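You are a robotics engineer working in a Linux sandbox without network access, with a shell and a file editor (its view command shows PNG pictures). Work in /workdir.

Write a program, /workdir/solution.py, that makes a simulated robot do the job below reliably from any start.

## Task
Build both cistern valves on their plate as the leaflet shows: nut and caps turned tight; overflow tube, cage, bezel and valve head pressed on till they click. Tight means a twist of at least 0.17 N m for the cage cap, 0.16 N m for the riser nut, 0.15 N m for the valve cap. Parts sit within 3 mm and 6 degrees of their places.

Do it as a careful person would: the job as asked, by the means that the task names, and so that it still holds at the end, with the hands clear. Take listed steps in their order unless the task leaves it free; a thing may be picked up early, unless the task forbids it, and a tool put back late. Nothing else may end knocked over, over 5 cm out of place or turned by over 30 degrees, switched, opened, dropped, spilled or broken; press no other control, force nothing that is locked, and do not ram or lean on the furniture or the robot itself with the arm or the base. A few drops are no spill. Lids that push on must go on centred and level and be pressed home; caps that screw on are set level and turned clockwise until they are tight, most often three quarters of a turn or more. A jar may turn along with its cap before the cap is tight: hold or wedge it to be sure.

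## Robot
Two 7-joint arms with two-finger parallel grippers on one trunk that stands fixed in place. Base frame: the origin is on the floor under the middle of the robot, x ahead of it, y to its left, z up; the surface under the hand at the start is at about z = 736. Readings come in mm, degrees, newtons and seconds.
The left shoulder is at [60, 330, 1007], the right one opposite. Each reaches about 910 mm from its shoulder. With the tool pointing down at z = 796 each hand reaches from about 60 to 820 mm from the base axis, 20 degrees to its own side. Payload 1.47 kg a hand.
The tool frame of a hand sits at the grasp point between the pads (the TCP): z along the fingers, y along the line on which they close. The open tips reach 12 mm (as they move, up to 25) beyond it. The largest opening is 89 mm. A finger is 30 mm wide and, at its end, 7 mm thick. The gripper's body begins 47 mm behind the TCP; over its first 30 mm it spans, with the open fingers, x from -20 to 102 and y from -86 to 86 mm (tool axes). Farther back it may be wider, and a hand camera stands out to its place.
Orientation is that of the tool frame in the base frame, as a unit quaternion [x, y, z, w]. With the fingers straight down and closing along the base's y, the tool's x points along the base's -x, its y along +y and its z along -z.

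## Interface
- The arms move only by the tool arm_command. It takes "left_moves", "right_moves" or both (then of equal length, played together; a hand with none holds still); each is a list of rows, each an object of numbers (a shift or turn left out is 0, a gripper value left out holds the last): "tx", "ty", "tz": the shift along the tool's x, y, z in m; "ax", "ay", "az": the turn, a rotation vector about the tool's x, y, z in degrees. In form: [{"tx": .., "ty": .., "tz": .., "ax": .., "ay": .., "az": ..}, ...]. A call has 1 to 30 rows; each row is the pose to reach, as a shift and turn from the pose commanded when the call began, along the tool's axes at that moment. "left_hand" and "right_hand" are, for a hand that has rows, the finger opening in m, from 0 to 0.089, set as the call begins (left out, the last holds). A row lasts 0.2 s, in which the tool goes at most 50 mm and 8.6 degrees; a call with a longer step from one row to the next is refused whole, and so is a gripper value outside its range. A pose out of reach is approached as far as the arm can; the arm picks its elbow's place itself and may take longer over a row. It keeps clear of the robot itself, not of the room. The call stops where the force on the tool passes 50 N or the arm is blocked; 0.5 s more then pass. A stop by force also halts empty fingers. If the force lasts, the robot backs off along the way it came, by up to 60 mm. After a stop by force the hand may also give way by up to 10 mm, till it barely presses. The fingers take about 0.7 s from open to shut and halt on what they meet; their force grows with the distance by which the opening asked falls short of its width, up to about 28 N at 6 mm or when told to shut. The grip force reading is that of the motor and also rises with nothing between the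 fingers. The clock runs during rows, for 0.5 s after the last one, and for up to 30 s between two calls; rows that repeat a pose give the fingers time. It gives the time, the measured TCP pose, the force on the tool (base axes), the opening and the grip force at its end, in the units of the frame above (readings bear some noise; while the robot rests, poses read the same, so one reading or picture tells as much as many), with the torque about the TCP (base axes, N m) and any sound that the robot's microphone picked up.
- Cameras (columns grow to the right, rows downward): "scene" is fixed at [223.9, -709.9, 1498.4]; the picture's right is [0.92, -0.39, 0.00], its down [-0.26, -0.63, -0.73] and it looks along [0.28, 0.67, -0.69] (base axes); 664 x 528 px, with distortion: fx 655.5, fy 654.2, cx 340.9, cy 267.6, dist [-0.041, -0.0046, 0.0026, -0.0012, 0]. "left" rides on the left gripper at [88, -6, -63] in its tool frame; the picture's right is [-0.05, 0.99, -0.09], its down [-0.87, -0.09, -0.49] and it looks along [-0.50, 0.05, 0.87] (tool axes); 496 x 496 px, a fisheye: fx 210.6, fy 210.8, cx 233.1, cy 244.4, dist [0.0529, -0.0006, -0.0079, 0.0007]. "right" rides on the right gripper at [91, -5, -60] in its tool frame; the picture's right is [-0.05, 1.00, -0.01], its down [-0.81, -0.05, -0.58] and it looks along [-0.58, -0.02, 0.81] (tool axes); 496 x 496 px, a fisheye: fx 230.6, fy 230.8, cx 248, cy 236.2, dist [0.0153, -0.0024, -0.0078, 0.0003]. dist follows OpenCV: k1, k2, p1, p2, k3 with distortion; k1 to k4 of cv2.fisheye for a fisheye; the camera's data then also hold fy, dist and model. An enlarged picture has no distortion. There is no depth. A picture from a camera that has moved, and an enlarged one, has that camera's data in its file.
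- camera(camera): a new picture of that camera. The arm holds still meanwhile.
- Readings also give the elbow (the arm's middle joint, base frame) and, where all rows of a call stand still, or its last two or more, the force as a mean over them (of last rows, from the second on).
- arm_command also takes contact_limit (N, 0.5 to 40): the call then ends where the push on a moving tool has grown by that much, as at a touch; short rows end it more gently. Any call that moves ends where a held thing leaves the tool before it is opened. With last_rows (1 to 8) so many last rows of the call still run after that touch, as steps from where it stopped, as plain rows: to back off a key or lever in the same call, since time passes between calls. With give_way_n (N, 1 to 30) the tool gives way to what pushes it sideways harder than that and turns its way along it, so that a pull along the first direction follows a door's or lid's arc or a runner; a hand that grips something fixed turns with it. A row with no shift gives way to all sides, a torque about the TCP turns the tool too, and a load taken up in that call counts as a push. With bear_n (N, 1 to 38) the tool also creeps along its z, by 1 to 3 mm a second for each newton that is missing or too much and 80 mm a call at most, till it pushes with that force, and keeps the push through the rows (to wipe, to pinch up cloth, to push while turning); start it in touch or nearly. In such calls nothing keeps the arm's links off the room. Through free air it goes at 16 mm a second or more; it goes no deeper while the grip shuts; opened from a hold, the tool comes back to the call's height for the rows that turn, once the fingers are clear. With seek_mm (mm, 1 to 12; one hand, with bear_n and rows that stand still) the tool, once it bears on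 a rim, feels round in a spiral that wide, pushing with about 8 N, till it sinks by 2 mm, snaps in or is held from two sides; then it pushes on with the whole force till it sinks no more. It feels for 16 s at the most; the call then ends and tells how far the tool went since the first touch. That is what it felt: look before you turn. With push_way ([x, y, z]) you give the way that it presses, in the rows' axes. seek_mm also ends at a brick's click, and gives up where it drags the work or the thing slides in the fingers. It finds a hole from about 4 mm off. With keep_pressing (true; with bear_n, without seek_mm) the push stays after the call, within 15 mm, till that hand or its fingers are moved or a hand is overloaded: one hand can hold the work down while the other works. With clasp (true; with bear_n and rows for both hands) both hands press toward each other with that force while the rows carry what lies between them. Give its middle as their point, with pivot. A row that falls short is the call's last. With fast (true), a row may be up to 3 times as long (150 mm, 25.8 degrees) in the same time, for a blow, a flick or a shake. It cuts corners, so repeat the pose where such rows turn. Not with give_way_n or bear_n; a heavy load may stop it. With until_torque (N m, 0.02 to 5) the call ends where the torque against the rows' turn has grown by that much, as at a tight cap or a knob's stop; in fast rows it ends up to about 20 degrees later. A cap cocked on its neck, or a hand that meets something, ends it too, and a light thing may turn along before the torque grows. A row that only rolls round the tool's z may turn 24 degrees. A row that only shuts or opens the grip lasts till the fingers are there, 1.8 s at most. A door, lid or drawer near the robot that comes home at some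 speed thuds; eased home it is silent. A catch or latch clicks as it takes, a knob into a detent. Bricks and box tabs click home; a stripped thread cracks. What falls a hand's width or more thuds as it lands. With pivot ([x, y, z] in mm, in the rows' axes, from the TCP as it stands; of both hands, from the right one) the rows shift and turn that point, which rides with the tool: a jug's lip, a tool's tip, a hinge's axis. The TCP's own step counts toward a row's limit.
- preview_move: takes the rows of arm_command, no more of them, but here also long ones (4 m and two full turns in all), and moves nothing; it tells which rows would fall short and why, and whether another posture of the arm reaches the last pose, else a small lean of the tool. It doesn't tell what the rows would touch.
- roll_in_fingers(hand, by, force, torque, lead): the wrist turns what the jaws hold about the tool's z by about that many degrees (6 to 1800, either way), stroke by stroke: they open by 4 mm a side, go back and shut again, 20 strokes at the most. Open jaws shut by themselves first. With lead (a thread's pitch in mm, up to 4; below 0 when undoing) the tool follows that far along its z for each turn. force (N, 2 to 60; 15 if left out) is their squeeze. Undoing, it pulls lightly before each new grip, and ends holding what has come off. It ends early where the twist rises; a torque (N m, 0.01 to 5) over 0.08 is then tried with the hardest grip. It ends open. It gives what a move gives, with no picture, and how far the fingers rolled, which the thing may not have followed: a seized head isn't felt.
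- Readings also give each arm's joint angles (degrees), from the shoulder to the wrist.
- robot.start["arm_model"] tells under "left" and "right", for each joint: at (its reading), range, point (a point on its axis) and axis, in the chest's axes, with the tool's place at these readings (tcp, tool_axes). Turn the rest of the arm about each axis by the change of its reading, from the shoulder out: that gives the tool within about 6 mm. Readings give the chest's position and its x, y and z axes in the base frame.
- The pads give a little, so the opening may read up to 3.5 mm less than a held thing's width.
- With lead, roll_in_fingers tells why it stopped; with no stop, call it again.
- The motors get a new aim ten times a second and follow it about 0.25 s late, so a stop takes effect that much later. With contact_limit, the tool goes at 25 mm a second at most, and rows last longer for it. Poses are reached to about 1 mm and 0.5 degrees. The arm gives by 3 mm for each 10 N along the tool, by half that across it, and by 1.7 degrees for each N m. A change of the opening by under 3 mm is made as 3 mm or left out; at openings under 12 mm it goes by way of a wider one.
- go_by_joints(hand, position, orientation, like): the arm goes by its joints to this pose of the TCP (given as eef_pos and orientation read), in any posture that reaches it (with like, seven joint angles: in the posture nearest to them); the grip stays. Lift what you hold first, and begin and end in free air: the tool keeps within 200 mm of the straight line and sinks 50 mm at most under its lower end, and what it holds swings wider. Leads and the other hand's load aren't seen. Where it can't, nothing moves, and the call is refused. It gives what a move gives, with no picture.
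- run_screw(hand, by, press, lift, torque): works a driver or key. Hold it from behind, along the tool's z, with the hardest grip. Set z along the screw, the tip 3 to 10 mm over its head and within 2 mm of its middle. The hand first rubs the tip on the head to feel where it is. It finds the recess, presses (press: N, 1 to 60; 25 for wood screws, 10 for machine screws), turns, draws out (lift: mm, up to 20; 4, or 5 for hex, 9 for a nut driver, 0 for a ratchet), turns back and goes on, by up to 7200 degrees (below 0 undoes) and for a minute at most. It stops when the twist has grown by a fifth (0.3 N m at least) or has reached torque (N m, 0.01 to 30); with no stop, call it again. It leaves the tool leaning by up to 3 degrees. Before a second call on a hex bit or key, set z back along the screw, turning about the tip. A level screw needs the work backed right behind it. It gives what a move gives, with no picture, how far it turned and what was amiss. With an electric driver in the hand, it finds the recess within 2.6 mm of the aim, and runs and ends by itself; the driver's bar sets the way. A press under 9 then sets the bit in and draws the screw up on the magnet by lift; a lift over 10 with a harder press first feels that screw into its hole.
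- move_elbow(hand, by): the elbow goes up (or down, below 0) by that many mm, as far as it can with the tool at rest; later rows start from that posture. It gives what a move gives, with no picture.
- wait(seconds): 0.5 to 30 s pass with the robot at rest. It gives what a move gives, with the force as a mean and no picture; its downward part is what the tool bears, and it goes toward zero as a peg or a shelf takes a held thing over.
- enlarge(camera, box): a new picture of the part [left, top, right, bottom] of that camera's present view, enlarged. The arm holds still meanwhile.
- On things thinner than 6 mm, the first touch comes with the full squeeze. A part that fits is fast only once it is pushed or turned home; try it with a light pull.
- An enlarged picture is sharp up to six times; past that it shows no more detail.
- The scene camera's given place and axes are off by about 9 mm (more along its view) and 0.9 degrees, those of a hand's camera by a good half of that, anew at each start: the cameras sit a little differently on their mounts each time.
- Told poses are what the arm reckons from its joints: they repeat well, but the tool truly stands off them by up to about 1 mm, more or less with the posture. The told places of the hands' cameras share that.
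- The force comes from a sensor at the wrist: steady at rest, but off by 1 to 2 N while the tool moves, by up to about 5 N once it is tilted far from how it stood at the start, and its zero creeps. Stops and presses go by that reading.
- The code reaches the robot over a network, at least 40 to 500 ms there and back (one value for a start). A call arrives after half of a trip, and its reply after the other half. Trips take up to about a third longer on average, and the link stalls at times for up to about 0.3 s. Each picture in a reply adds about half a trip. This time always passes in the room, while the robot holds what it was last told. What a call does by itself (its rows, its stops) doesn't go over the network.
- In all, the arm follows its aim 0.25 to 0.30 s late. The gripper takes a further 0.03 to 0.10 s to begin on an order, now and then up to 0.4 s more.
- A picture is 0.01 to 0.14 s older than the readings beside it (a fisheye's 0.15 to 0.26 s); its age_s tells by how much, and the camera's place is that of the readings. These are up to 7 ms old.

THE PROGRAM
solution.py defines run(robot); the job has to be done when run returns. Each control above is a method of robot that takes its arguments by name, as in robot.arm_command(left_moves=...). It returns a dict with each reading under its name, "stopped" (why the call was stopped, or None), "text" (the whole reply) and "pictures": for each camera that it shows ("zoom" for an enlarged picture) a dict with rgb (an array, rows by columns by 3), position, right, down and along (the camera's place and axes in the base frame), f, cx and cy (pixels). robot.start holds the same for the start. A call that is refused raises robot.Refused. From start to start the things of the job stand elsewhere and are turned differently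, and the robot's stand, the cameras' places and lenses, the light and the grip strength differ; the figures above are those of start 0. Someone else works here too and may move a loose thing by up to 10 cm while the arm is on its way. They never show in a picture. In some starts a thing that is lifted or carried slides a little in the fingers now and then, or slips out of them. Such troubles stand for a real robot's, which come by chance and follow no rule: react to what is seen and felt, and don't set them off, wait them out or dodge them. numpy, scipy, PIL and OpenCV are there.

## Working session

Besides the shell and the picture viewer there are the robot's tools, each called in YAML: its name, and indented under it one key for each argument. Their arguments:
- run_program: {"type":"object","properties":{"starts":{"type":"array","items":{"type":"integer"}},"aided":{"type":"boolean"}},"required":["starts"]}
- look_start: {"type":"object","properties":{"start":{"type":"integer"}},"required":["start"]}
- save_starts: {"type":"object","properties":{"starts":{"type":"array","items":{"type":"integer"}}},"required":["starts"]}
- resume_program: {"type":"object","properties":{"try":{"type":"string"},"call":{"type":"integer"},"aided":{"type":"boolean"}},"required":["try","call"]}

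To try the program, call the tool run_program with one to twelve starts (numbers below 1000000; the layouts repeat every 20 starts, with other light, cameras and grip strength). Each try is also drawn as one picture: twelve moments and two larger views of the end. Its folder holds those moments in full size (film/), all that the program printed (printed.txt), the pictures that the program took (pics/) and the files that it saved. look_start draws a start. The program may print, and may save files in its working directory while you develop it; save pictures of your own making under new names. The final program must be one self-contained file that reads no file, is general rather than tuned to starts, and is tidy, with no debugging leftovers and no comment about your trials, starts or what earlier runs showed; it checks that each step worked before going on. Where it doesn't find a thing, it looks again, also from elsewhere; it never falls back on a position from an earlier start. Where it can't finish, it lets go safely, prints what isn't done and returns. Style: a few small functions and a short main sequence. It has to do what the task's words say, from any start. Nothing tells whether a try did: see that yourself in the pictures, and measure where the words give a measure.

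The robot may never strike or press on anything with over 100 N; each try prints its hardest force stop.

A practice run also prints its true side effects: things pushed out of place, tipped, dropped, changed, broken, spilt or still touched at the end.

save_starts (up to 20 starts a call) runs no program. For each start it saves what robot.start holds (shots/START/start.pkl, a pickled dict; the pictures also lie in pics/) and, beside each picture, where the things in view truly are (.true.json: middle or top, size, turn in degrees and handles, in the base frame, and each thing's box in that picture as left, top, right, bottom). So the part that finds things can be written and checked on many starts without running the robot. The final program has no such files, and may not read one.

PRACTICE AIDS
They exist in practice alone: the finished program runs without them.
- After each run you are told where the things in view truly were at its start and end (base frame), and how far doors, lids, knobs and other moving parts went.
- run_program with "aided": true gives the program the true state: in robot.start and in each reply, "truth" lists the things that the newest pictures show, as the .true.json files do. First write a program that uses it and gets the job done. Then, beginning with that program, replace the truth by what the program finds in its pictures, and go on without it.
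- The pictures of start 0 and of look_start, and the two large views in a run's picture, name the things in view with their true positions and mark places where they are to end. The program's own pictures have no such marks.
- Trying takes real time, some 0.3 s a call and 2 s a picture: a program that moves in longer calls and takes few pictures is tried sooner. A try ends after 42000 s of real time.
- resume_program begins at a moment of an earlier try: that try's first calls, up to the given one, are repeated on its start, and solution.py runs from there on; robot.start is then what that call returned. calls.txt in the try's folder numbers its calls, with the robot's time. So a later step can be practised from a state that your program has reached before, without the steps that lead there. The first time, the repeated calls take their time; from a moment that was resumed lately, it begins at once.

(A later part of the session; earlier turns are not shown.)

```bash
cd /workdir && cat src/5_work.py src/6_hands.py
```

```text
# ---------------------------------------------------------------- getting about

LOOKOUTS = [(420, 140), (680, 140), (680, 440), (400, 440)]


def clear_heights(arm, bench, hands):
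    """How high each pose has to be for the hand and its load to clear everything, also what is moved meanwhile."""
    points = bench.obstacles()
    tree, loose = cKDTree(points), [(body.middle, body.skin[:, 2].max()) for body in bench.loose.values()]
    for hand in hands:
        floor = max([bench.level + 15] + [top for middle, top in loose if norm((middle - hand.at) * FLAT) < 230])
        while True:
            load = arm.held.moved(hand.at, hand.axes).skin if arm.held else hand.at[None]
            if min(hand.lowest - floor, load[:, 2].min() - floor, arm.gap(hand, points), tree.query(load)[0].min() - 16) > 14:
                break
            hand = hand.moved(6 * UP)
        yield hand.at[2]


def travel(arm, bench, goal, stay_high=False):
    """Goes up, across and down to the goal; a part is carried slowly, and no higher than it has to be."""
    way = max(norm((goal.at - arm.hand.at) * FLAT), 3 * norm(arm.attitude(goal) - arm.attitude(arm.hand)))
    hands = arm.between(arm.hand, goal, np.linspace(0, 1, int(way / 20) + 2))
    hands[1:-1] = [hand.moved((min(arm.hand.at[2], goal.at[2]) - hand.at[2]) * UP) for hand in hands[1:-1]]
    heights, order = np.array(list(clear_heights(arm, bench, hands))), np.arange(len(hands))
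    heights = (heights - 25 * bool(arm.held) * np.maximum(abs(order - order[:, None]) - 1, 0)).max(1)
    hands = [hand.moved((height - hand.at[2]) * UP) for hand, height in zip(hands, heights)]
    if arm.follow(arm.path(*hands) if arm.held else arm.path(hands[0], hands[-1]), None if arm.held else goal.width):
        raise Trouble(f"the {arm.name} arm was stopped on its way")
    arm.untwist(bench.level + 380)
    arm.go(hands[-1] if stay_high else goal)


def make_way(arms, worker, bench):
    """Takes every arm but the working one out to its side."""
    for arm in arms:
        rest = Hand(np.array([420, 550 * arm.side, bench.level + 260]), pointing_down(30 * arm.side), OPEN)
        if arm is not worker and norm(arm.hand.at - rest.at) > 20:
            travel(arm, bench, rest)


def overview(arm, bench, x, y):
    axes = pointing_down(0, 22)
    travel(arm, bench, Hand(np.array([x, y, bench.level + 430]) - axes @ arm.eye, axes, OPEN))
    return arm.overview(bench.level)


# ---------------------------------------------------------------- getting ready

def find_seat(arm, bench):
    """The flush valve's seat, roughly."""
    for x, y in LOOKOUTS:
        view = overview(arm, bench, x, y * arm.side)
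        places = grid(np.arange(-100, 301, 100) + x, np.arange(-250, 251, 100) + y * arm.side, [bench.level + PLATE_HEIGHT])
        score, seat = max((search(Body("seat", place, UP, scale), [view], around(50, 0, 2))
                           for place in places for scale in (0.96, 1.02, 1.08)), key=first)
        if score > 0.52:
            return seat
    raise Trouble("the plate was not found")


def calibrate(arm, bench, outlet):
    """Views the seat's dark outlet from several poses, to learn how the camera sits and the kit's size."""
    arm.mount[:] = 0
    rows, sides = [], []
    roll = -1 if arm.attitude(arm.hand)[2] < 0 else 1
    for angle, *offset in ((80, 0, 0, 380), (80, 90, 60, 230), (80, -20, -70, 230), (0, 40, 0, 230),
                           (-80, -20, 70, 230), (-80, 90, -60, 230), (-80, 120, 0, 380)):
        axes = pointing_down(bearing(outlet.foot - arm.shoulder) + roll * angle)
        arm.go(Hand(outlet.foot + axes @ (np.array(offset) * [1, 1, -1] - arm.eye), axes, OPEN))
        view = arm.look(outlet, 25)
        ray = frame(outlet.foot - view.eye, view.axes[:, 0])
        seen = search(outlet, [view], around(20, 0, 1.5))[1]
        match, seen = fit(search(seen, [view], around(3, 11) * [1, 1, 5] @ ray.T)[1], [view], (20, 20, 20))
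        if match > 0.74:
            way, weigh = seen.foot - view.eye, (ray * [1, 1, 0.3]).T
            rows.append(weigh @ np.c_[view.axes, np.radians(np.cross(view.axes.T, way)).T, way, -np.eye(3, 2)])
            sides.append(weigh @ (outlet.foot - seen.foot))
    if len(rows) < 5:
        raise Trouble(f"the {arm.name} camera does not show the seat clearly")
    found = np.linalg.lstsq(np.vstack(rows), np.concatenate(sides), rcond=None)[0]
    print('  resid',abs(np.vstack(rows)@found-np.concatenate(sides)).max())
    arm.mount[:] = found[:6]
    return replace(outlet, foot=outlet.foot + np.r_[found[7:], 0], scale=outlet.scale * (1 + found[6]))


def find_inlet(arm, outlet):
    guess = Body("inlet", outlet.foot + 124.6 * outlet.scale * heading(-90), UP, outlet.scale)
    view = arm.look(guess, 70)
    match, inlet = fit(search(guess, [view], around(70, 0, 2))[1], [view], (3, 3, 0))
    if match < 0.3:
        raise Trouble("the inlet was not found")
    arm.white = view.tint(np.linspace(inlet.foot, outlet.foot, 30)[10:16])
    return inlet


def feel_table(arm, bench):
    """Touches the table at a free spot, to tie the arm's heights to those that its camera sees."""
    room = cKDTree(bench.obstacles()[:, :2]).query(bench.spots[:, :2])[0]
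    spot = bench.spots[np.argmax(np.minimum(room, 75) - 0.1 * norm(bench.spots[:, :2] - [480, 300 * arm.side]))]
    hand = Hand(spot + fingertip(0) * UP, pointing_down(bearing(spot - arm.shoulder)), 0)
    travel(arm, bench, hand.moved(70 * UP))
    rise = arm.touch(hand, 26)
    arm.datum -= rise
    arm.aim, arm.hand = arm.aim.moved(-rise), arm.hand.moved(-rise)


def get_ready(arms, bench):
    """Finds the plate, calibrates both cameras on it and looks the whole table over."""
    make_way(arms, arms[0], bench)
    outlet = replace(find_seat(arms[0], bench), name="outlet")
    views, scales = [], []
    for arm in arms:
        make_way(arms, arm, bench)
        outlet = calibrate(arm, bench, outlet)
        bench.fitted = {"outlet": outlet, "seat": replace(outlet, name="seat"), "inlet": find_inlet(arm, outlet)}
        bench.level, bench.scale = outlet.foot[2] - PLATE_HEIGHT * outlet.scale, outlet.scale
        views += [overview(arm, bench, x, y * arm.side) for x, y in LOOKOUTS]
    bench.take_stock(views, [step.name for step in LEAFLET])
    for arm in arms:
        make_way(arms, arm, bench)
        feel_table(arm, bench)


def look_for(arms, bench, name, near):
    """Looks the table over for a part that isn't where it was, beginning near its last place."""
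    if not bench.loose.pop(name, None):
        bench.fallen.add(name)
    places = [(arm, x, y * arm.side) for arm in arms for x, y in LOOKOUTS]
    views = []
    for arm, x, y in sorted(places, key=lambda place: norm(near[:2] - place[1:] - [60, 0])):
        make_way(arms, arm, bench)
        views.append(overview(arm, bench, x, y))
        if len(views) % 2 == 0:
            bench.take_stock(views, [name], 0.33 if len(views) < len(places) else 0.12)
        if name in bench.loose:
            return
    raise Trouble(f"the {name} is nowhere to be seen")


# ---------------------------------------------------------------- choosing poses

def effort(arm, hand, points):
    """How awkward a pose is, for the arm's limits and for nearby things; infinite if it won't do."""
    slack, roll = min(arm.slack(hand), arm.slack(hand.moved(40 * UP)), arm.leeway(hand)), arm.attitude(hand)[2]
    if slack < 2 or abs(roll) > 145 or arm.bend(hand) < 20:
        return np.inf
    gap = min(arm.gap(hand, points), hand.back(25).gap(points))
    return 120 / gap + 40 / slack + (roll / 90) ** 2 if gap > 0.5 else np.inf


def nearest(arms, body):
    return min(arms, key=lambda arm: norm(arm.shoulder - body.foot))


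def easiest(arm, hands, points, across=np.zeros(3)):
    """The least awkward of the poses, if it can be with the fingers closing across the given line."""
    cost, hand = min(((effort(arm, hand, points) + 8 * abs(hand.axes[:, 1] @ across), hand) for hand in hands), key=first)
    if cost == np.inf:
        raise Trouble(f"no room for the {arm.name} hand")
    return hand


def carried(hand, body, goal, angle=0):
    """Where the hand is once the body in it is at the goal, turned by the angle about the vertical."""
    rotation = turn(angle * UP) @ turn(swing(body.axis, goal.axis))
    return hand.moved(goal.middle - rotation @ body.middle, rotation)


def best_carry(arm, hand, body, goal, points):
    """The least awkward way to have the body at the goal: (effort, hand)."""
    hands = [carried(hand, body, goal, angle) for angle in range(0, 360, 15)]
    return min(((effort(arm, hand.opened(10), points), hand) for hand in hands), key=first)


def grip_on(body, depth, angle, lean=0, shift=(0, 0, 0)):
    """The hand with its fingers on the body and their tips that far from its top or upper end, then shifted."""
    end = body.reversed if body.axis[2] < -0.9 else body
    axes = frame(end.axis, UP + [0.01, 0, 0]) @ pointing_down(angle, lean)
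    tips = end.top - depth * end.axis + axes @ shift
    heights = np.arange(0, body.shape.height, 0.4)
    x, _, z = ((body.foot + np.outer(heights * body.scale, body.axis) - tips) @ axes).T
    between = heights[(abs(x) < 15) & (z < 0)]
    width = 2 * body.scale * body.shape.radius_between(*between[[0, -1]]) if len(between) > 5 else 0
    return Hand(tips, axes, width).back(fingertip(width))


def grips(body, hold):
    """Ways to take a part: (cost, the fingers' lean against its axis, the hand with its fingers on it)."""
    if body.upright:
        depth, shifts, leans = hold * body.scale, ((0, 0), (7, 0), (-7, 0)), (0, 10, 20, 30, 38, -15, -25)
    elif body.standing:
        depth, shifts, leans = body.height - 2, ((0, 0), (-6, 0), (-12, 0), (6, 0), (12, 0)), (30, 45, 53, 59)
    else:
        depth, shifts = min(body.height / 2, 35), ((0, 10), (0, 0), (-4, 0), (4, 0))
        leans = (-45, -37, -30, -55, -75, -90, -105, -120, 60, 75, 90, 105, 120, 135)
    for angle, lean, (side, bite) in itertools.product(range(0, 360, 10), leans, shifts):
        hand = grip_on(body, depth, angle, lean, (side, 0, bite))
        bite -= max(0, body.lowest + 2.3 - hand.lowest) / max(0.5, -hand.axes[2, 2])
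        if hand.axes[2, 2] < -0.5 and bite > (3 - depth if body.standing else -4):
            yield 2 * abs(side) - bite, lean, grip_on(body, depth, angle, lean, (side, 0, bite))


def next_rest(hand, body):
    """How a part held like this is best left at the origin: upright or about to fall so, else on its side."""
    across, upright = unit(hand.axes[:, 1] * FLAT), Body(body.name, np.zeros(3), UP, body.scale)
    tilted = (upright.spun(tilt * across).lowered_to(0) for tilt in sorted(range(-75, 76, 15), key=abs))
    for goal in itertools.chain(itertools.takewhile(lambda goal: goal.rights_itself, tilted),
                                lying(body.name, body.scale, bearing(across) + np.array([90, -90]))):
        pose = carried(hand, body, goal)
        if pose.lowest > (-1 if goal.rights_itself else -8) and pose.axes[2, 2] < -0.48 and goal.axis @ body.axis > -0.9:
            return goal
    return body.moved(-body.middle).lowered_to(0)


def choose_grip(arms, bench, step):
    """The arm, its hand's pose and how much wider to open it, to get the part home with the fewest changes of grip."""
    body, home = bench.loose[step.name], bench.home(step)
    points = bench.obstacles(step.name)
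    points = points[norm(points - body.middle) < 350]
    over = Hand(home.foot + (entry(bench, home) + body.height) * UP, pointing_down(0), 0)
    options = []
    for cost, lean, hand in grips(body, step.hold):
        cost += 100 * sum(norm(hand.at - other.at) < 40 and np.vdot(hand.axes, other.axes) > 2.9 for other in bench.blocked)
        if not body.upright:
            cost += 10 * hand.axes[2, 2] + 30 * abs(hand.axes[2, 1]) + 70 * norm(next_rest(hand, body).axis - UP)
        rooms = [(room, extra) for room, extra in ((22, 0), (14, 2), (7, 12)) if hand.width and
                 (body.upright or all(hand.opened(room).back(way).gap(body.skin) > 2 for way in range(0, 60, 10)))]
        for arm, (room, extra) in itertools.product(arms, rooms):
            if body.upright and (lean or arm.slack(over) < 12):
                extra += 80 + abs(lean)
            options.append((cost + extra + effort(arm, hand.opened(room), points), arm, hand, room))
    cost, *choice = min(options, key=first, default=[np.inf])
    if cost == np.inf:
        raise Trouble(f"no way to take the {step.name}")
    return choice


def entry(bench, home):
    """How far above its home a part is clear of everything on its valve."""
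    return max(other.top[2] for other in bench.stack(home)) - home.foot[2]


# ---------------------------------------------------------------- handling

def two_views(arm, bench, body, hover):
    """Pictures of a body from the hover pose, where the arm then is, and from straight above it."""
    travel(arm, bench, hover.moved((body.middle - hover.at - hover.axes @ arm.eye) * FLAT), stay_high=True)
    above = arm.look(body)
    travel(arm, bench, hover)
    return [arm.look(body), above]


def measure(arm, bench, body, hover):
    """Where exactly a loose part is, and after a fall which way round."""
    views, shifts = two_views(arm, bench, body, hover), around(9, 0 if body.standing else 6)
    poses = slopes(body) + slopes(body.reversed) * (body.name in bench.fallen and not (body.upright and body.shape.symmetric))
    match, seen = max((locate(pose, views, shifts, (2, 2, 2), leeway(body)[1]) for pose in poses),
                      key=lambda found: found[0] + 0.06 * found[1].upright)
    print('  measure',body.name,arm.name,'%.2f col %.1f'%(match,views[0].off_colour(seen)),(seen.foot-body.foot)@frame(UP,views[0].axes[:,0]))
    if match < 0.35 or views[0].off_colour(seen) > 5 or fit(seen, views[:1], (0, 0, 0))[0] < 0.25:
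        bench.misses.append(body)
        raise Trouble(f"the {body.name} is not where it was")
    return seen


def close_on(arm, body, width):
    """Shuts the fingers on a part; on rubber only so far that it keeps its shape."""
    soft, (least, most) = body.name in RUBBER, RUBBER.get(body.name, (-2.5, 4))
    for slack in np.arange(10 if soft else 1) / 20:
        arm.grip(soft * (width - (least + most) / 2 - 0.3))
        print('  close',body.name,'%.1f %.1f'%(width,arm.hand.width-width))
        if least - slack < width - arm.hand.width < most + slack:
            break
        arm.grip(max(width, arm.hand.width) + 4)
    else:
        raise Trouble(f"the fingers missed the {body.name}")
    arm.holds(body)
    flat = max(0, 1 - (arm.hand.width + 0.7) / width) * soft
    arm.held = replace(arm.held, foot=arm.held.foot * [1, 0, 1], axis=unit(arm.held.axis * [1, 0, 1]), squash=(0, flat, 0))


def pick(arm, bench, body, hand, room):
    """Takes a loose part, unless it turns out to lie the other way round; tells whether it did."""
    away = 25 + (body.skin[:, 2].max() - hand.lowest if body.standing else 35)
    bench.loose[body.name] = seen = measure(arm, bench, body, hand.opened(room).back(away))
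    if seen.axis @ body.axis < 0.9:
        return False
    hand = carried(hand, body, seen)
    low = replace(hand, width=2 * body.radius).opened(room)
    low = low.moved((seen.foot[2] - low.lowest) * UP)
    if body.upright and body.top[2] < bench.level + 50 and low.gap(bench.obstacles(body.name)) > 3:
        arm.go(hand.back(away), width=low.width)
        rise = arm.touch(low, 6)
        seen = seen.moved(rise)
        print('  TOUCH',body.name,arm.name,'%.2f'%rise[2],'table %.2f'%(seen.foot[2]-bench.level))
        arm.go(hand.moved(rise))
    else:
        arm.go(hand.back(away - 15))
        arm.centre_on(seen.middle)
        if arm.feel(arm.aim.back(15 - away), 4, 3) and norm(arm.hand.at - hand.at) > 8:
            bench.blocked.append(hand)
            arm.go(hand.back(away))
            raise Trouble(f"something is in the way to the {body.name}")
    arm.centre_on(seen.middle)
    close_on(arm, seen, hand.width)
    del bench.loose[body.name]
    arm.go(arm.aim.moved(30 * UP))
    if not (sees_load(arm) or arm.gripping):
        raise Trouble(f"the {body.name} did not come along")
    return True


def sees_load(arm):
    """Measures how the part sits in the fingers; tells whether it is there."""
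    view = arm.look(arm.load)
    view.riders = [arm.hand]
    match, seen = locate(arm.load, [view], around(0, 10, 0.5), (1, 0.7, 0.7), 1)
    print('  LOAD',seen.name,arm.name,'%.2f'%match,(seen.foot-arm.load.foot)@frame(UP,view.axes[:,0]))
    if match > 0.35:
        arm.holds(seen)
    return match > 0.35


def release(arm, rise):
    body, arm.held = replace(arm.load, squash=(0, 0, 0)), None
    arm.grip(arm.hand.width + 9 + np.mean(RUBBER.get(body.name, 0)))
    arm.go(arm.aim.back(rise))
    return body


def choose_spot(arm, bench, helper):
    """The hand's pose that leaves its part on the table where the helper can take it."""
    body, points = arm.load, bench.obstacles()
    tree, rest = cKDTree(points[:, :2]), next_rest(arm.hand, body)
    far = sum(np.maximum(0, abs(norm((bench.spots - a.shoulder) * FLAT) - 520) - 90) for a in (arm, helper))
    room = np.minimum(tree.query(bench.spots[:, :2])[0], 110)
    best = np.inf, None
    for count, spot in enumerate(bench.spots[np.argsort(far - room + 0.05 * norm(bench.spots - body.middle))]):
        near = points[norm(points - spot) < 400]
        for angle in range(0, 360, 20):
            hand = carried(arm.hand, body, rest.moved(spot), angle)
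            cost, goal = effort(arm, hand.opened(10), near), arm.held.moved(hand.at, hand.axes)
            if cost < best[0]:
                ways = [(way, 0) for way in range(0, 360, 60)] if rest.rights_itself else [(0, -37)]
                cost += min(effort(helper, grip_on(goal, goal.height / 3, *way).opened(14), near) for way in ways)
                best = min(best, (cost + 200 / max(0.1, tree.query(goal.skin[:, :2])[0].min() - 8), hand), key=first)
        if best[0] < 8 + count / 2:
            return best[1]
    raise Trouble(f"no room to set the {body.name} down")


def set_down(arm, bench, helper):
    hand = choose_spot(arm, bench, helper)
    hand = hand.moved(max(0, bench.level - hand.lowest) * UP)
    travel(arm, bench, hand.moved(14 * UP))
    arm.feel(hand.moved(-8 * UP), 3, 1)
    body = release(arm, 75)
    if body.rights_itself:
        body = replace(body, axis=UP).lowered_to(bench.level)
    bench.loose[body.name] = body


def fetch(arms, bench, step):
    """Gets the part into the fingers of an arm that can fit it, upright and taken from above."""
    for _ in range(5):
        arm, hand, room = choose_grip(arms, bench, step)
        make_way(arms, arm, bench)
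        if pick(arm, bench, bench.loose[step.name], hand, room):
            home = bench.home(step)
            if arm.held.axis[2] < -0.99 and approach(arm, bench, home)[0] < np.inf:
                return arm
            set_down(arm, bench, nearest(arms, home))
    raise Trouble(f"the {step.name} could not be brought to its valve")


def approach(arm, bench, home):
    """The hand's pose with the part at home, by a way that the arm can go: (effort, hand)."""
    cost, hand = best_carry(arm, arm.hand, arm.load, home, bench.beside(home))
    return cost if arm.slack(hand.moved((entry(bench, home) + 20) * UP)) > 0 else np.inf, hand
```

```bash
cd /workdir && cat src/7_fit.py src/8_main.py; cat dev/hooks.py dev/m_a.py
```

```text
# ---------------------------------------------------------------- fitting

def lower(arm, hand, end, *careful):
    """Feels down to a height above the hand's pose; tells if it touched.

    Near the careful heights it goes step by step, steering out the arm's wavering and yielding to side forces.
    """
    rest = arm.force
    while (height := arm.aim.at[2] - hand.at[2]) > end + 0.1:
        goal = max([end] + [min(z + 2.5, height - 0.9) for z in careful if height > z - 3.5])
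        push = (arm.force - rest) * FLAT
        give = unit(push) * np.clip(0.4 * norm(push) - 0.25, 0, 0.6)
        hand = hand.moved(give)
        steer = give + 0.7 * (hand.at - arm.hand.at) * FLAT
        if arm.feel(arm.aim.moved(steer + (goal - height) * UP), 3, 3) or arm.force[2] > rest[2] + 2.5:
            return True
    return False


def lowest_way(bench, body, hand, wanted):
    """How near the hand can come to the wanted height above its pose without meeting the body's valve."""
    stack = np.vstack([other.skin for other in bench.stack(body)])
    return next((z for z in np.arange(wanted, 100, 0.5) if hand.moved(z * UP).gap(stack) > 0.5), 100)


def put_on(arm, bench, step):
    """Centres the held part over its post and pushes it down as far as the hand can go."""
    home, post = bench.home(step), bench.fitted[step.post]
    rise = entry(bench, home)
    hover = approach(arm, bench, home)[1].moved((rise + 20) * UP)
    views = two_views(arm, bench, post, hover)
    match, seen = locate(post, views, around(4), (2, 2, 2), 0.4 * (post.height > 80), bench.stack(post))
    print('  measure',post.name,arm.name,'%.2f'%match,(seen.foot-post.foot)@frame(UP,views[0].axes[:,0]))
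    if not sees_load(arm):
        raise Trouble(f"the {step.name} has slipped")
    if match < 0.33:
        raise Trouble(f"the {post.name} cannot be made out")
    bench.recentre(seen)
    home, post = bench.home(step), bench.fitted[step.post]
    hand = carried(arm.hand, arm.load, home)
    is_washer = step.name == "cone washer"  # which drags on the inlet while it is squeezed
    low = lowest_way(bench, home, hand, rise - 12 if is_washer else -4)
    arm.go(hand.moved((rise + 4.5) * UP))
    mouth = post.top[2] - home.foot[2] - step.neck * bench.scale
    while lower(arm, hand, low, rise, mouth, step.rest):
        height = arm.hand.at[2] - hand.at[2]
        if is_washer or height < step.rest + np.clip((mouth - step.rest) / 2, 2.5, 7):
            arm.press(min(step.push, 28), hand.at[2] + low)
            break
        if height < low + 3:
            break
        if not arm.seek():
            raise Trouble(f"the {step.name} does not go on")
        hand = hand.moved((arm.aim.at - hand.at) * FLAT)
    print(' put_on',step.name,arm.load.foot-home.foot,'low',low,'rise %.1f'%rise)
    release(arm, 30 + step.hold)
    if is_washer:
        push_on_top(arm, bench, step, home.moved(rise * UP))


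def inspect(arm, bench, step):
    """Where on its valve the part now sits."""
    home, post = bench.home(step), bench.fitted[step.post]
    home = home.moved((home.middle - post.top)[2] * post.axis * FLAT)
    rise = entry(bench, home) + 2
    span = np.clip(120 - home.height, 10, rise)
    view = arm.look(home.moved(span / 2 * UP), 6 + span / 3)
    match, seen = locate(home, [view], np.outer(np.arange(-3, rise, 0.5), post.axis), (1, 1, 3), 2, bench.stack(home))
    print(' after %.2f col %.1f'%(match,view.off_colour(seen, bench.stack(home))),seen.foot-home.foot,arm.name,step.name)
    if match - 0.03 * view.off_colour(seen, bench.stack(home)) ** 2 < 0.33:
        raise Trouble(f"the {step.name} is not on its valve")
    return replace(home, foot=home.foot * FLAT + seen.foot * UP)


def push_on_top(arm, bench, step, body):
    """Presses a part down with the fingertips on its rim, crosswise to how they were, which levels a cocked one."""
    rim = body.scale * body.shape.corner[body.shape.corner[:, 1] == body.shape.height, 0]
    width, points = 2 * rim.min() - 3 if step.clicks else rim.min() + rim.max() + 0.5, bench.beside(body)
    hands = [Hand(body.top, pointing_down(angle), width).back(fingertip(width)) for angle in range(0, 360, 15)]
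    hand = easiest(arm, hands, points, arm.hand.axes[:, 1])
    low = lowest_way(bench, body, hand, bench.home(step).foot[2] - body.foot[2] - 4)
    travel(arm, bench, hand.moved(10 * UP))
    if lower(arm, hand, low, 0, low + 4):
        arm.press(step.push + 4, hand.at[2] + low)
    arm.go(hand.moved((40 + max(0, entry(bench, body) - body.height)) * UP))
    arm.grip(2 * body.radius + 10)


def push_cage(arm, bench):
    """Presses the cage down by its sides, when its top is covered."""
    cage = bench.fitted["valve cage"]
    hands = [grip_on(cage, 0.5 * cage.height, angle, 55, (0, 0, 12)).opened(14) for angle in range(0, 360, 10)]
    hand = easiest(arm, hands, bench.obstacles(cage.name))
    travel(arm, bench, hand.back(50))
    arm.feel(hand, 4, 4)
    arm.take_hold(cage.middle, hand.width - 14)
    arm.press(36, hand.at[2] - 7)
    arm.grip(hand.width)
    arm.go(hand.back(50))


def steady(arms, bench, cap):
    """Grips the valve head from the side, as the riser would turn with the cap; gives the arm that does."""
    head = bench.fitted["valve head"]
    arm = min(arms, key=lambda arm: arm.side * (bench.fitted["seat"].foot - head.foot)[1])
    hands = [grip_on(head, 0.9 * head.height, -angle * arm.side, 90, (0, 0, 7)).opened(16) for angle in (70, 80, 90)]
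    hand = easiest(arm, hands, bench.beside(cap))
    make_way(arms, arm, bench)
    travel(arm, bench, hand.back(45))
    match, seen = locate(head, [arm.look(head)], around(4) @ hand.axes.T, (1, 0.1, 1), 0, [cap, *bench.stack(head)])
    print(' steady',match,seen.foot-head.foot,arm.reply[arm.name+'_joint angles'])
    if match < 0.3 or arm.feel(hand.moved((seen.foot - head.foot) * [1, 1, 0.5]), 5, 4):
        raise Trouble("the valve head cannot be held")
    arm.take_hold(seen.middle, hand.width - 16)
    return arm


def strokes(arms, bench, step):
    """The longest easy clockwise stroke on a cap or nut: (arm, the hand's first pose, degrees)."""
    body, points, options = bench.home(step), bench.obstacles(step.name), []
    points = points[norm(points - body.middle) < 350]
    for arm, lean in itertools.product(arms, (0, 30, 35, 40)):
        depth = body.height - 9 if lean else step.hold * body.scale - 1
        hands = [grip_on(body, depth, angle, lean) for angle in range(360, 0, -10)]
        costs = np.array(2 * [effort(arm, hand.opened(10), points) for hand in hands])
        options += [(costs[i:i + n + 1].max() / 2 + 600 / n + lean / 2 + 80 * (lean > 0), arm, hands[i], 10 * n)
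                    for i in range(36) for n in range(3, 19)]
    cost, *choice = min(options, key=first)
    if cost == np.inf:
        raise Trouble(f"no way to turn the {body.name}")
    return choice


def turned(hand, centre, start, end):
    """Poses that turn the hand clockwise, between two angles, down the thread through the centre."""
    angles = np.linspace(start, end, int(abs(end - start) / 8.2) + 2)[1:]
    return [hand.moved(-centre).moved(centre - PITCH * angle / 360 * UP, turn(-angle * UP)) for angle in angles]


def dry_stroke(arm, start, centre, stroke):
    """Turns the open hand through the stroke and back; gives how its readings drift with the angle."""
    angles, readings = np.linspace(0, stroke, stroke // 25 + 2), [arm.wrench(centre)]
    for begin, end in zip(angles, angles[1:]):
        arm.follow(turned(start, centre, begin, end))
        readings.append(arm.wrench(centre))
    arm.follow(turned(start, centre, stroke, 0) + [start])
    return make_interp_spline(angles, readings - readings[0], 1)


def wind(arm, centre, stroke, torque, rest, drift):
    """Turns what the fingers hold through a stroke, or until the twist is well past the torque: (degrees, whether so).

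    The hand bears down and shifts with any side force, which could lever the valve out of its snap fit.
    """
    done = firm = slow = 0
    felt, clicks = arm.wrench(centre) - rest, arm.clicks
    while done < stroke and firm < 10 and arm.clicks == clicks:
        shift = 0.2 * (felt[:3] - 8 * UP)
        hand, centre = arm.aim.moved(shift), centre + shift
        stopped = arm.follow(turned(hand, centre, 0, 2 if slow else min(24, stroke - done)), until_torque=0.13 + slow / 5)
        done += wrap(bearing(hand.axes[:, 1]) - bearing(arm.aim.axes[:, 1])) + 1e-3
        felt = arm.wrench(centre) - rest - drift(done)
        firm += (felt[3] > torque + 0.05) + 10 * (felt[3] > torque + 0.2)
        slow = 5 if stopped else max(slow - 1, felt[3] > torque - 0.05)
        print(' %.0f:%.2f(%.0f,%.0f)'%(done,felt[3],norm(felt[:2]),felt[2]),end='')
    print()
    return done, firm >= 10


def screw(arms, bench, step, body):
    """Turns a cap or nut down, stroke by stroke, until it is tight."""
    arm, last, stroke = strokes(arms, bench, step)
    print(' strokes',arm.name,arm.attitude(last),stroke)
    make_way(arms, arm, bench)
    start, clicks = last.opened(10).moved(body.foot - bench.home(step).foot), arm.clicks
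    travel(arm, bench, start.moved(20 * UP))
    arm.feel(start, 3, 4)
    centre = locate(body, [arm.look(body)], around(3), (1.5, 1, 1), 0, bench.stack(body))[1].middle
    start = start.moved((centre - body.middle) * FLAT)
    drift = dry_stroke(arm, start, centre, stroke)
    for _ in range(3000 // stroke + 2):
        rest = arm.wrench(centre)
        centre = arm.take_hold(centre, last.width)
        done, tight = wind(arm, centre, stroke, step.torque, rest, drift)
        arm.follow([replace(arm.aim, at=arm.hand.at)])
        arm.grip(start.width)
        if arm.clicks < clicks:
            raise Trouble("a snap fit came loose")
        if tight:
            return arm.go(arm.aim.moved(40 * UP))
        start = start.moved(-min(PITCH * done / 360, start.at[2] - last.at[2]) * UP)
        arm.follow(turned(start, centre, done, 0) + [start])
    raise Trouble(f"the {step.name} does not get tight")


def tighten(arms, bench, step, body):
    """Screws a cap or nut tight, with the other hand's help where it takes that."""
    if step.post != "valve head":
        return screw(arms, bench, step, body)
    holder = steady(arms, bench, body)
    bench.hands = [holder.hand]
    try:
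        return screw([arm for arm in arms if arm is not holder], bench, step, body)
    finally:
        bench.hands = []
        holder.grip(holder.hand.width + 16)
        holder.go(holder.aim.back(120))


# ---------------------------------------------------------------- the job

def visit(arms, bench, step):
    """Brings a hand over the part's place, unless one is there; gives its arm."""
    home = bench.home(step)
    for arm in arms:
        if norm((arm.hand.at - home.foot) * FLAT) < 25 and arm.hand.axes[2, 2] < -0.99 and arm.hand.width > 2 * home.radius:
            return arm
    arm = nearest(arms, home)
    place = home.foot + (max(entry(bench, home), home.height + step.rest) + 50) * UP
    hands = [Hand(place, pointing_down(angle), 2 * home.radius + 10) for angle in range(0, 360, 15)]
    make_way(arms, arm, bench)
    travel(arm, bench, easiest(arm, hands, bench.beside(home)))
    return arm


def make_click(arms, bench, step):
    """Presses on the snap fits of the step's valve in turn while a click is missing, or was undone by a pop."""
    stack = [body.name for body in bench.stack(bench.home(step))]
    below = [other for other in LEAFLET if other.clicks and other.name in stack]
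    for suspect in 3 * ([step] * step.clicks + (below[1:] or below)):
        if sum(arm.clicks for arm in arms) >= bench.clicks + step.clicks:
            return
        arm = visit(arms, bench, step)
        if suspect.name == "valve cage" and suspect is not step:
            push_cage(arm, bench)
        else:
            push_on_top(arm, bench, suspect, bench.home(suspect).moved(suspect.rest * UP))
    if sum(arm.clicks for arm in arms) < bench.clicks + step.clicks:
        print(f"A click is missing at the {step.name}.")


def settle(arms, bench, step):
    """Sees how the part sits on its valve, and presses or turns it home."""
    home = bench.home(step)
    body = inspect(visit(arms, bench, step), bench, step)
    for _ in range(0 if step.clicks or step.torque else 3):
        if body.foot[2] > home.foot[2] + 2.5:
            push_on_top(visit(arms, bench, step), bench, step, body)
            body = inspect(visit(arms, bench, step), bench, step)
    if body.foot[2] < home.foot[2] + step.rest + 5:
        make_click(arms, bench, step)
        if step.torque:
            tighten(arms, bench, step, body)
    return body if body.foot[2] < home.foot[2] + 2.5 and not step.torque else inspect(visit(arms, bench, step), bench, step)


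def free_hands(arms, bench):
    """Opens the hands; one that carries a part sets it down first."""
    for arm in arms:
        if arm.gripping and not arm.held:
            arm.grip(arm.hand.width + 16)
        elif arm.held and (sees_load(arm) or arm.gripping):
            set_down(arm, bench, arm)
        arm.held = None


def find_again(arms, bench, step):
    """After a mishap, looks for the part on its valve and on the table."""
    home, taken = bench.home(step), step.name not in bench.loose
    last = bench.loose.get(step.name) or arms[0].load or arms[1].load or home
    free_hands(arms, bench)
    if taken and step.name in bench.loose:
        return
    with suppress(Trouble):
        if norm((last.foot - home.foot) * FLAT) < 25 and inspect(visit(arms, bench, step), bench, step):
            bench.loose.pop(step.name, None)
            return
    look_for(arms, bench, step.name, last.middle)


def install(arms, bench, step):
    """Gets one part from the table to its place, with several tries."""
    for tries in range(7):
        try:
            if tries:
                find_again(arms, bench, step)
            if step.name in bench.loose:
                put_on(fetch(arms, bench, step), bench, step)
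            body, home = settle(arms, bench, step), bench.home(step)
            if body.foot[2] < home.foot[2] + 5:
                bench.fitted[step.name], bench.clicks = home, sum(arm.clicks for arm in arms)
                return
            print(f"The {step.name} sits too high.")
            if not step.torque or body.foot[2] > home.foot[2] + step.rest + 5:
                bench.loose[step.name] = body
                put_on(fetch(arms, bench, step), bench, step)
        except (Trouble, arms[0].robot.Refused) as trouble:
            print(f"At the {step.name}: {trouble}.")
    raise Trouble(f"the {step.name} could not be fitted")


def run(robot):
    arms, bench = [Arm(robot, "left"), Arm(robot, "right")], Bench()
    try:
        get_ready(arms, bench)
        for step in LEAFLET:
            install(arms, bench, step)
    except (Trouble, robot.Refused) as trouble:
        print(f"Stopped: {trouble}. Not fitted:", ", ".join(s.name for s in LEAFLET if s.name not in bench.fitted))
    with suppress(Trouble, robot.Refused):
        free_hands(arms, bench)
        make_way(arms, None, bench)

# ======================= dev hooks
import pickle, time, traceback, io, sys
np.set_printoptions(precision=2,suppress=True,linewidth=200)
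class Spy:
    def __init__(s,robot,n=0): s.r=robot; s.start=robot.start; s.Refused=robot.Refused; s.n=n; s.clock=0; s.loud=s.quiet=False
    def __getattr__(s,name):
        f=getattr(s.r,name)
        def call(**kw):
            r=f(**kw); s.n+=1; s.clock=r.get('clock',s.clock); s.last=r
            if name=='go_by_joints': print('  #%d untwist'%s.n,kw['hand'],r[kw['hand']+'_joint angles'],r['stopped'])
            if 'out of reach' in r.get('text',''): print('  #%d'%s.n,[l[:5]+l[57:] for l in r['text'].split('\n') if 'out of reach' in l],r['left_joint angles' if 'left_moves' in kw else 'right_joint angles'])
            if name in('arm_command','roll_in_fingers','wait') and (r['stopped'] or r.get('heard') or not s.quiet and not any(f.name in('screw','release') for f in traceback.extract_stack())):
                a=kw.get('hand') or ('left' if 'left_moves' in kw else 'right' if 'right_moves' in kw else s.a); s.a=a
                o={k:(round(v,4) if isinstance(v,float) else v) for k,v in kw.items() if not k.endswith('_moves') and k not in('pivot','push_way')}
                extra={k:v for k,v in r.items() if not k.startswith(('left','right','chest','stopped')) and k not in('text','pictures','clock','truth','stops so far')}
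                if extra or s.loud or (o and 'contact_limit' not in o and len(kw.get(a+'_moves',[]))<2) or r['stopped'] or 'sound' in r['text']:
                    extra={k:v for k,v in r.items() if not k.startswith(('left','right','chest')) and k not in('text','pictures','clock','truth','stops so far') and not k.startswith('stopped')}
                    print(f'  #{s.n} {s.clock:.0f}s',name[:4],a[0],o,len(kw.get(a+'_moves',[])),r[a+'_eef_pos'],'F',r[a+'_force'],'M',r[a+'_moment'],'w',r[a+'_grip_width'],r[a+'_grip_force'],(r['stopped'] or '')[:75],extra or '')
            return r
        return call
class Rec:
    def append(s,o):
        with open('rec.seq','ab') as h: Pk(h).dump(o)
REC=Rec(); CLS={c.__name__:c for c in (Body,Hand,View,Bench,Step)}
class Pk(pickle.Pickler):
    def persistent_id(s,o): return o.__name__ if isinstance(o,type) and o.__name__ in CLS else None
class Unpk(pickle.Unpickler):
    def persistent_load(s,n): return CLS[n]
def dump(o,f):
    with open(f,'wb') as h: Pk(h).dump(o)
def undump(f): return Unpk(open(f,'rb')).load()
def bs(b): return f'{b.name} {b.foot} ax{np.degrees(b.axis[:2]) if b.upright else b.axis} s{b.scale:.3f}'
def wrapf(owner,name,after):
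    g=owner if isinstance(owner,dict) else None
    f=g[name] if g else getattr(owner,name)
    def w(*a,**k):
        r=f(*a,**k); after(r,*a,**k); return r
    if g: g[name]=w
    else: setattr(owner,name,w)
def _enl(v,arm,*a):
    v.n=arm.robot.n; REC.append(('view',v.n,replace(v,image=cv2.imencode('.png',arm.robot.last['pictures']['zoom']['rgb'])[1]),arm.name,arm.robot.last.get('truth')))
def _ov(v,arm,level): v.n=-arm.robot.n; REC.append(('mosaic',v.n,level))
def _fit(r,body,views,*a,**k):
    if all(v.n>0 for v in views):
        REC.append(('fit',[v.n for v in views],body,r,a,k))
        if sys._getframe(2).f_code.co_name not in('locate','measure'): print('  fit',[v.n for v in views],f'{r[0]:.2f}',bs(r[1]))
def _stock(r,bench,views,*a,**k):
    REC.append(('stock',[v.n for v in views],dict(bench.__dict__,loose=dict(bench.loose),fitted=dict(bench.fitted))))
    print('stock',len(bench.loose),'level %.1f scale %.3f'%(bench.level,bench.scale),'; '.join(f'{b.name} {b.middle.round()}' for b in bench.loose.values()))
def hook():
    G=globals()
    wrapf(Arm,'enlarge',_enl); wrapf(Arm,'overview',_ov); wrapf(G,'fit',_fit); wrapf(Bench,'take_stock',_stock)
    _p=Arm.press
    def press(arm,*a):
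        z=[]; f=arm.follow
        def fo(*a,**k):
            r=f(*a,**k); z.append('%.1f:%.0f(%.0f)%s'%(arm.hand.at[2],arm.force[2],norm(arm.force[:2]),arm.reply.get('heard',''))); return r
        arm.follow=fo; p=arm.hand.at
        try: return _p(arm,*a)
        finally: del arm.follow; print('  press #%d'%arm.robot.n,np.array(a),' '.join(z),'drift',(arm.hand.at-p)[:2])
    Arm.press=press
    _l=lower
    def low(arm,hand,*a):
        z=[]; f=arm.follow; F=arm.force
        def fo(*a,**k):
            r=f(*a,**k); e=arm.hand.at-hand.at; z.append('%.1f<%.1f>%.0f(%.0f)'%(e[2],norm(e[:2]),(arm.force-F)[2],norm((arm.force-F)[:2]))); return r
        arm.follow=fo
        try: return _l(arm,hand,*a)
        finally: del arm.follow; print('  lower #%d'%arm.robot.n,np.array(a),' '.join(z).replace('-0(','0(').replace('0(0)',''),'end',((arm.hand.at-hand.at)@hand.axes)[:2])
    G['lower']=low
    wrapf(G,'locate',lambda r,b,vs,*a:(REC.append(('locate',[v.n for v in vs],b,r,a)),print('  fit loc',[v.n for v in vs],'%.2f'%r[0],bs(r[1]),r[1].foot-b.foot)))
    wrapf(G,'calibrate',lambda r,arm,*a:print('cal',arm.name,arm.mount,bs(r)))
    wrapf(G,'inspect',lambda r,arm,bench,step:tru(arm.robot,bench,step.name))
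    wrapf(G,'choose_spot',lambda r,arm,*a:print(' spot',r.at,arm.attitude(r)))
    wrapf(Arm,'seek',lambda r,arm:print('  seek',r,arm.hand.at))
    wrapf(G,'feel_table',lambda r,arm,b:print('datum',arm.name,arm.datum,arm.hand.at))
    wrapf(G,'choose_grip',lambda r,arms,*a:print(' grip',r[0].name,r[1].at,r[0].attitude(r[1]),'w %.1f'%r[1].width,r[2]))
    wrapf(G,'sees_load',lambda r,arm,*a:print('  held',arm.held.foot,np.degrees(arm.held.axis[:2]),[((arm.load.middle-x['centre']).round(1).tolist(),x.get('tilt')) for x in arm.robot.last.get('truth') or [] if x['name']==arm.held.name],'q',arm.reply[arm.name+'_joint angles']))
def save(robot,arms,bench,tag):
    dump((robot.n,[{k:v for k,v in a.__dict__.items() if k not in('robot','reply')} for a in arms],bench),f'state{robot.n}.pkl')
    print(f'== {tag} at call {robot.n}, {robot.clock:.0f}s',flush=True)
def begin(robot,state=None):
    hook(); robot=Spy(robot)
    if state is None:
        arms,bench=[Arm(robot,'left'),Arm(robot,'right')],Bench(); get_ready(arms,bench)
    else:
        robot.n,ds,bench=undump(state); arms=[]; bench.hands=[]; bench.__dict__={**Bench().__dict__,**bench.__dict__}
        r=robot.start if 'left_eef_pos' in robot.start and 'right_eef_pos' in robot.start else None
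        if r is None: robot.a='left'; r=robot.wait(seconds=.5)
        for d in ds:
            a=Arm.__new__(Arm); a.__dict__.update(d); a.robot=robot; a.clicks=0; a.read(r); arms.append(a)
    return robot,arms,bench

def tru(robot,bench,name):
    for x in robot.last.get('truth') or []:
        if x['name']==name: print(' TRUE',name,x['centre'],'yaw',x.get('yaw'),'tilt',x.get('tilt'),'levels',(np.array(x['foot_top_z'])-bench.level)/bench.scale-10)
STATE=None; N=19
def run(robot):
    arms=None
    try:
        robot,arms,bench=begin(robot,STATE)
        for step in LEAFLET[:N]:
            if step.name in bench.fitted: continue
            save(robot,arms,bench,step.name)
            install(arms,bench,step)
        save(robot,arms,bench,'end')
    except Exception:
        traceback.print_exc(file=sys.stdout)
    try:
        free_hands(arms,bench); make_way(arms,None,bench)
    except Exception:
        traceback.print_exc(file=sys.stdout)
    print(' '*4000)
```

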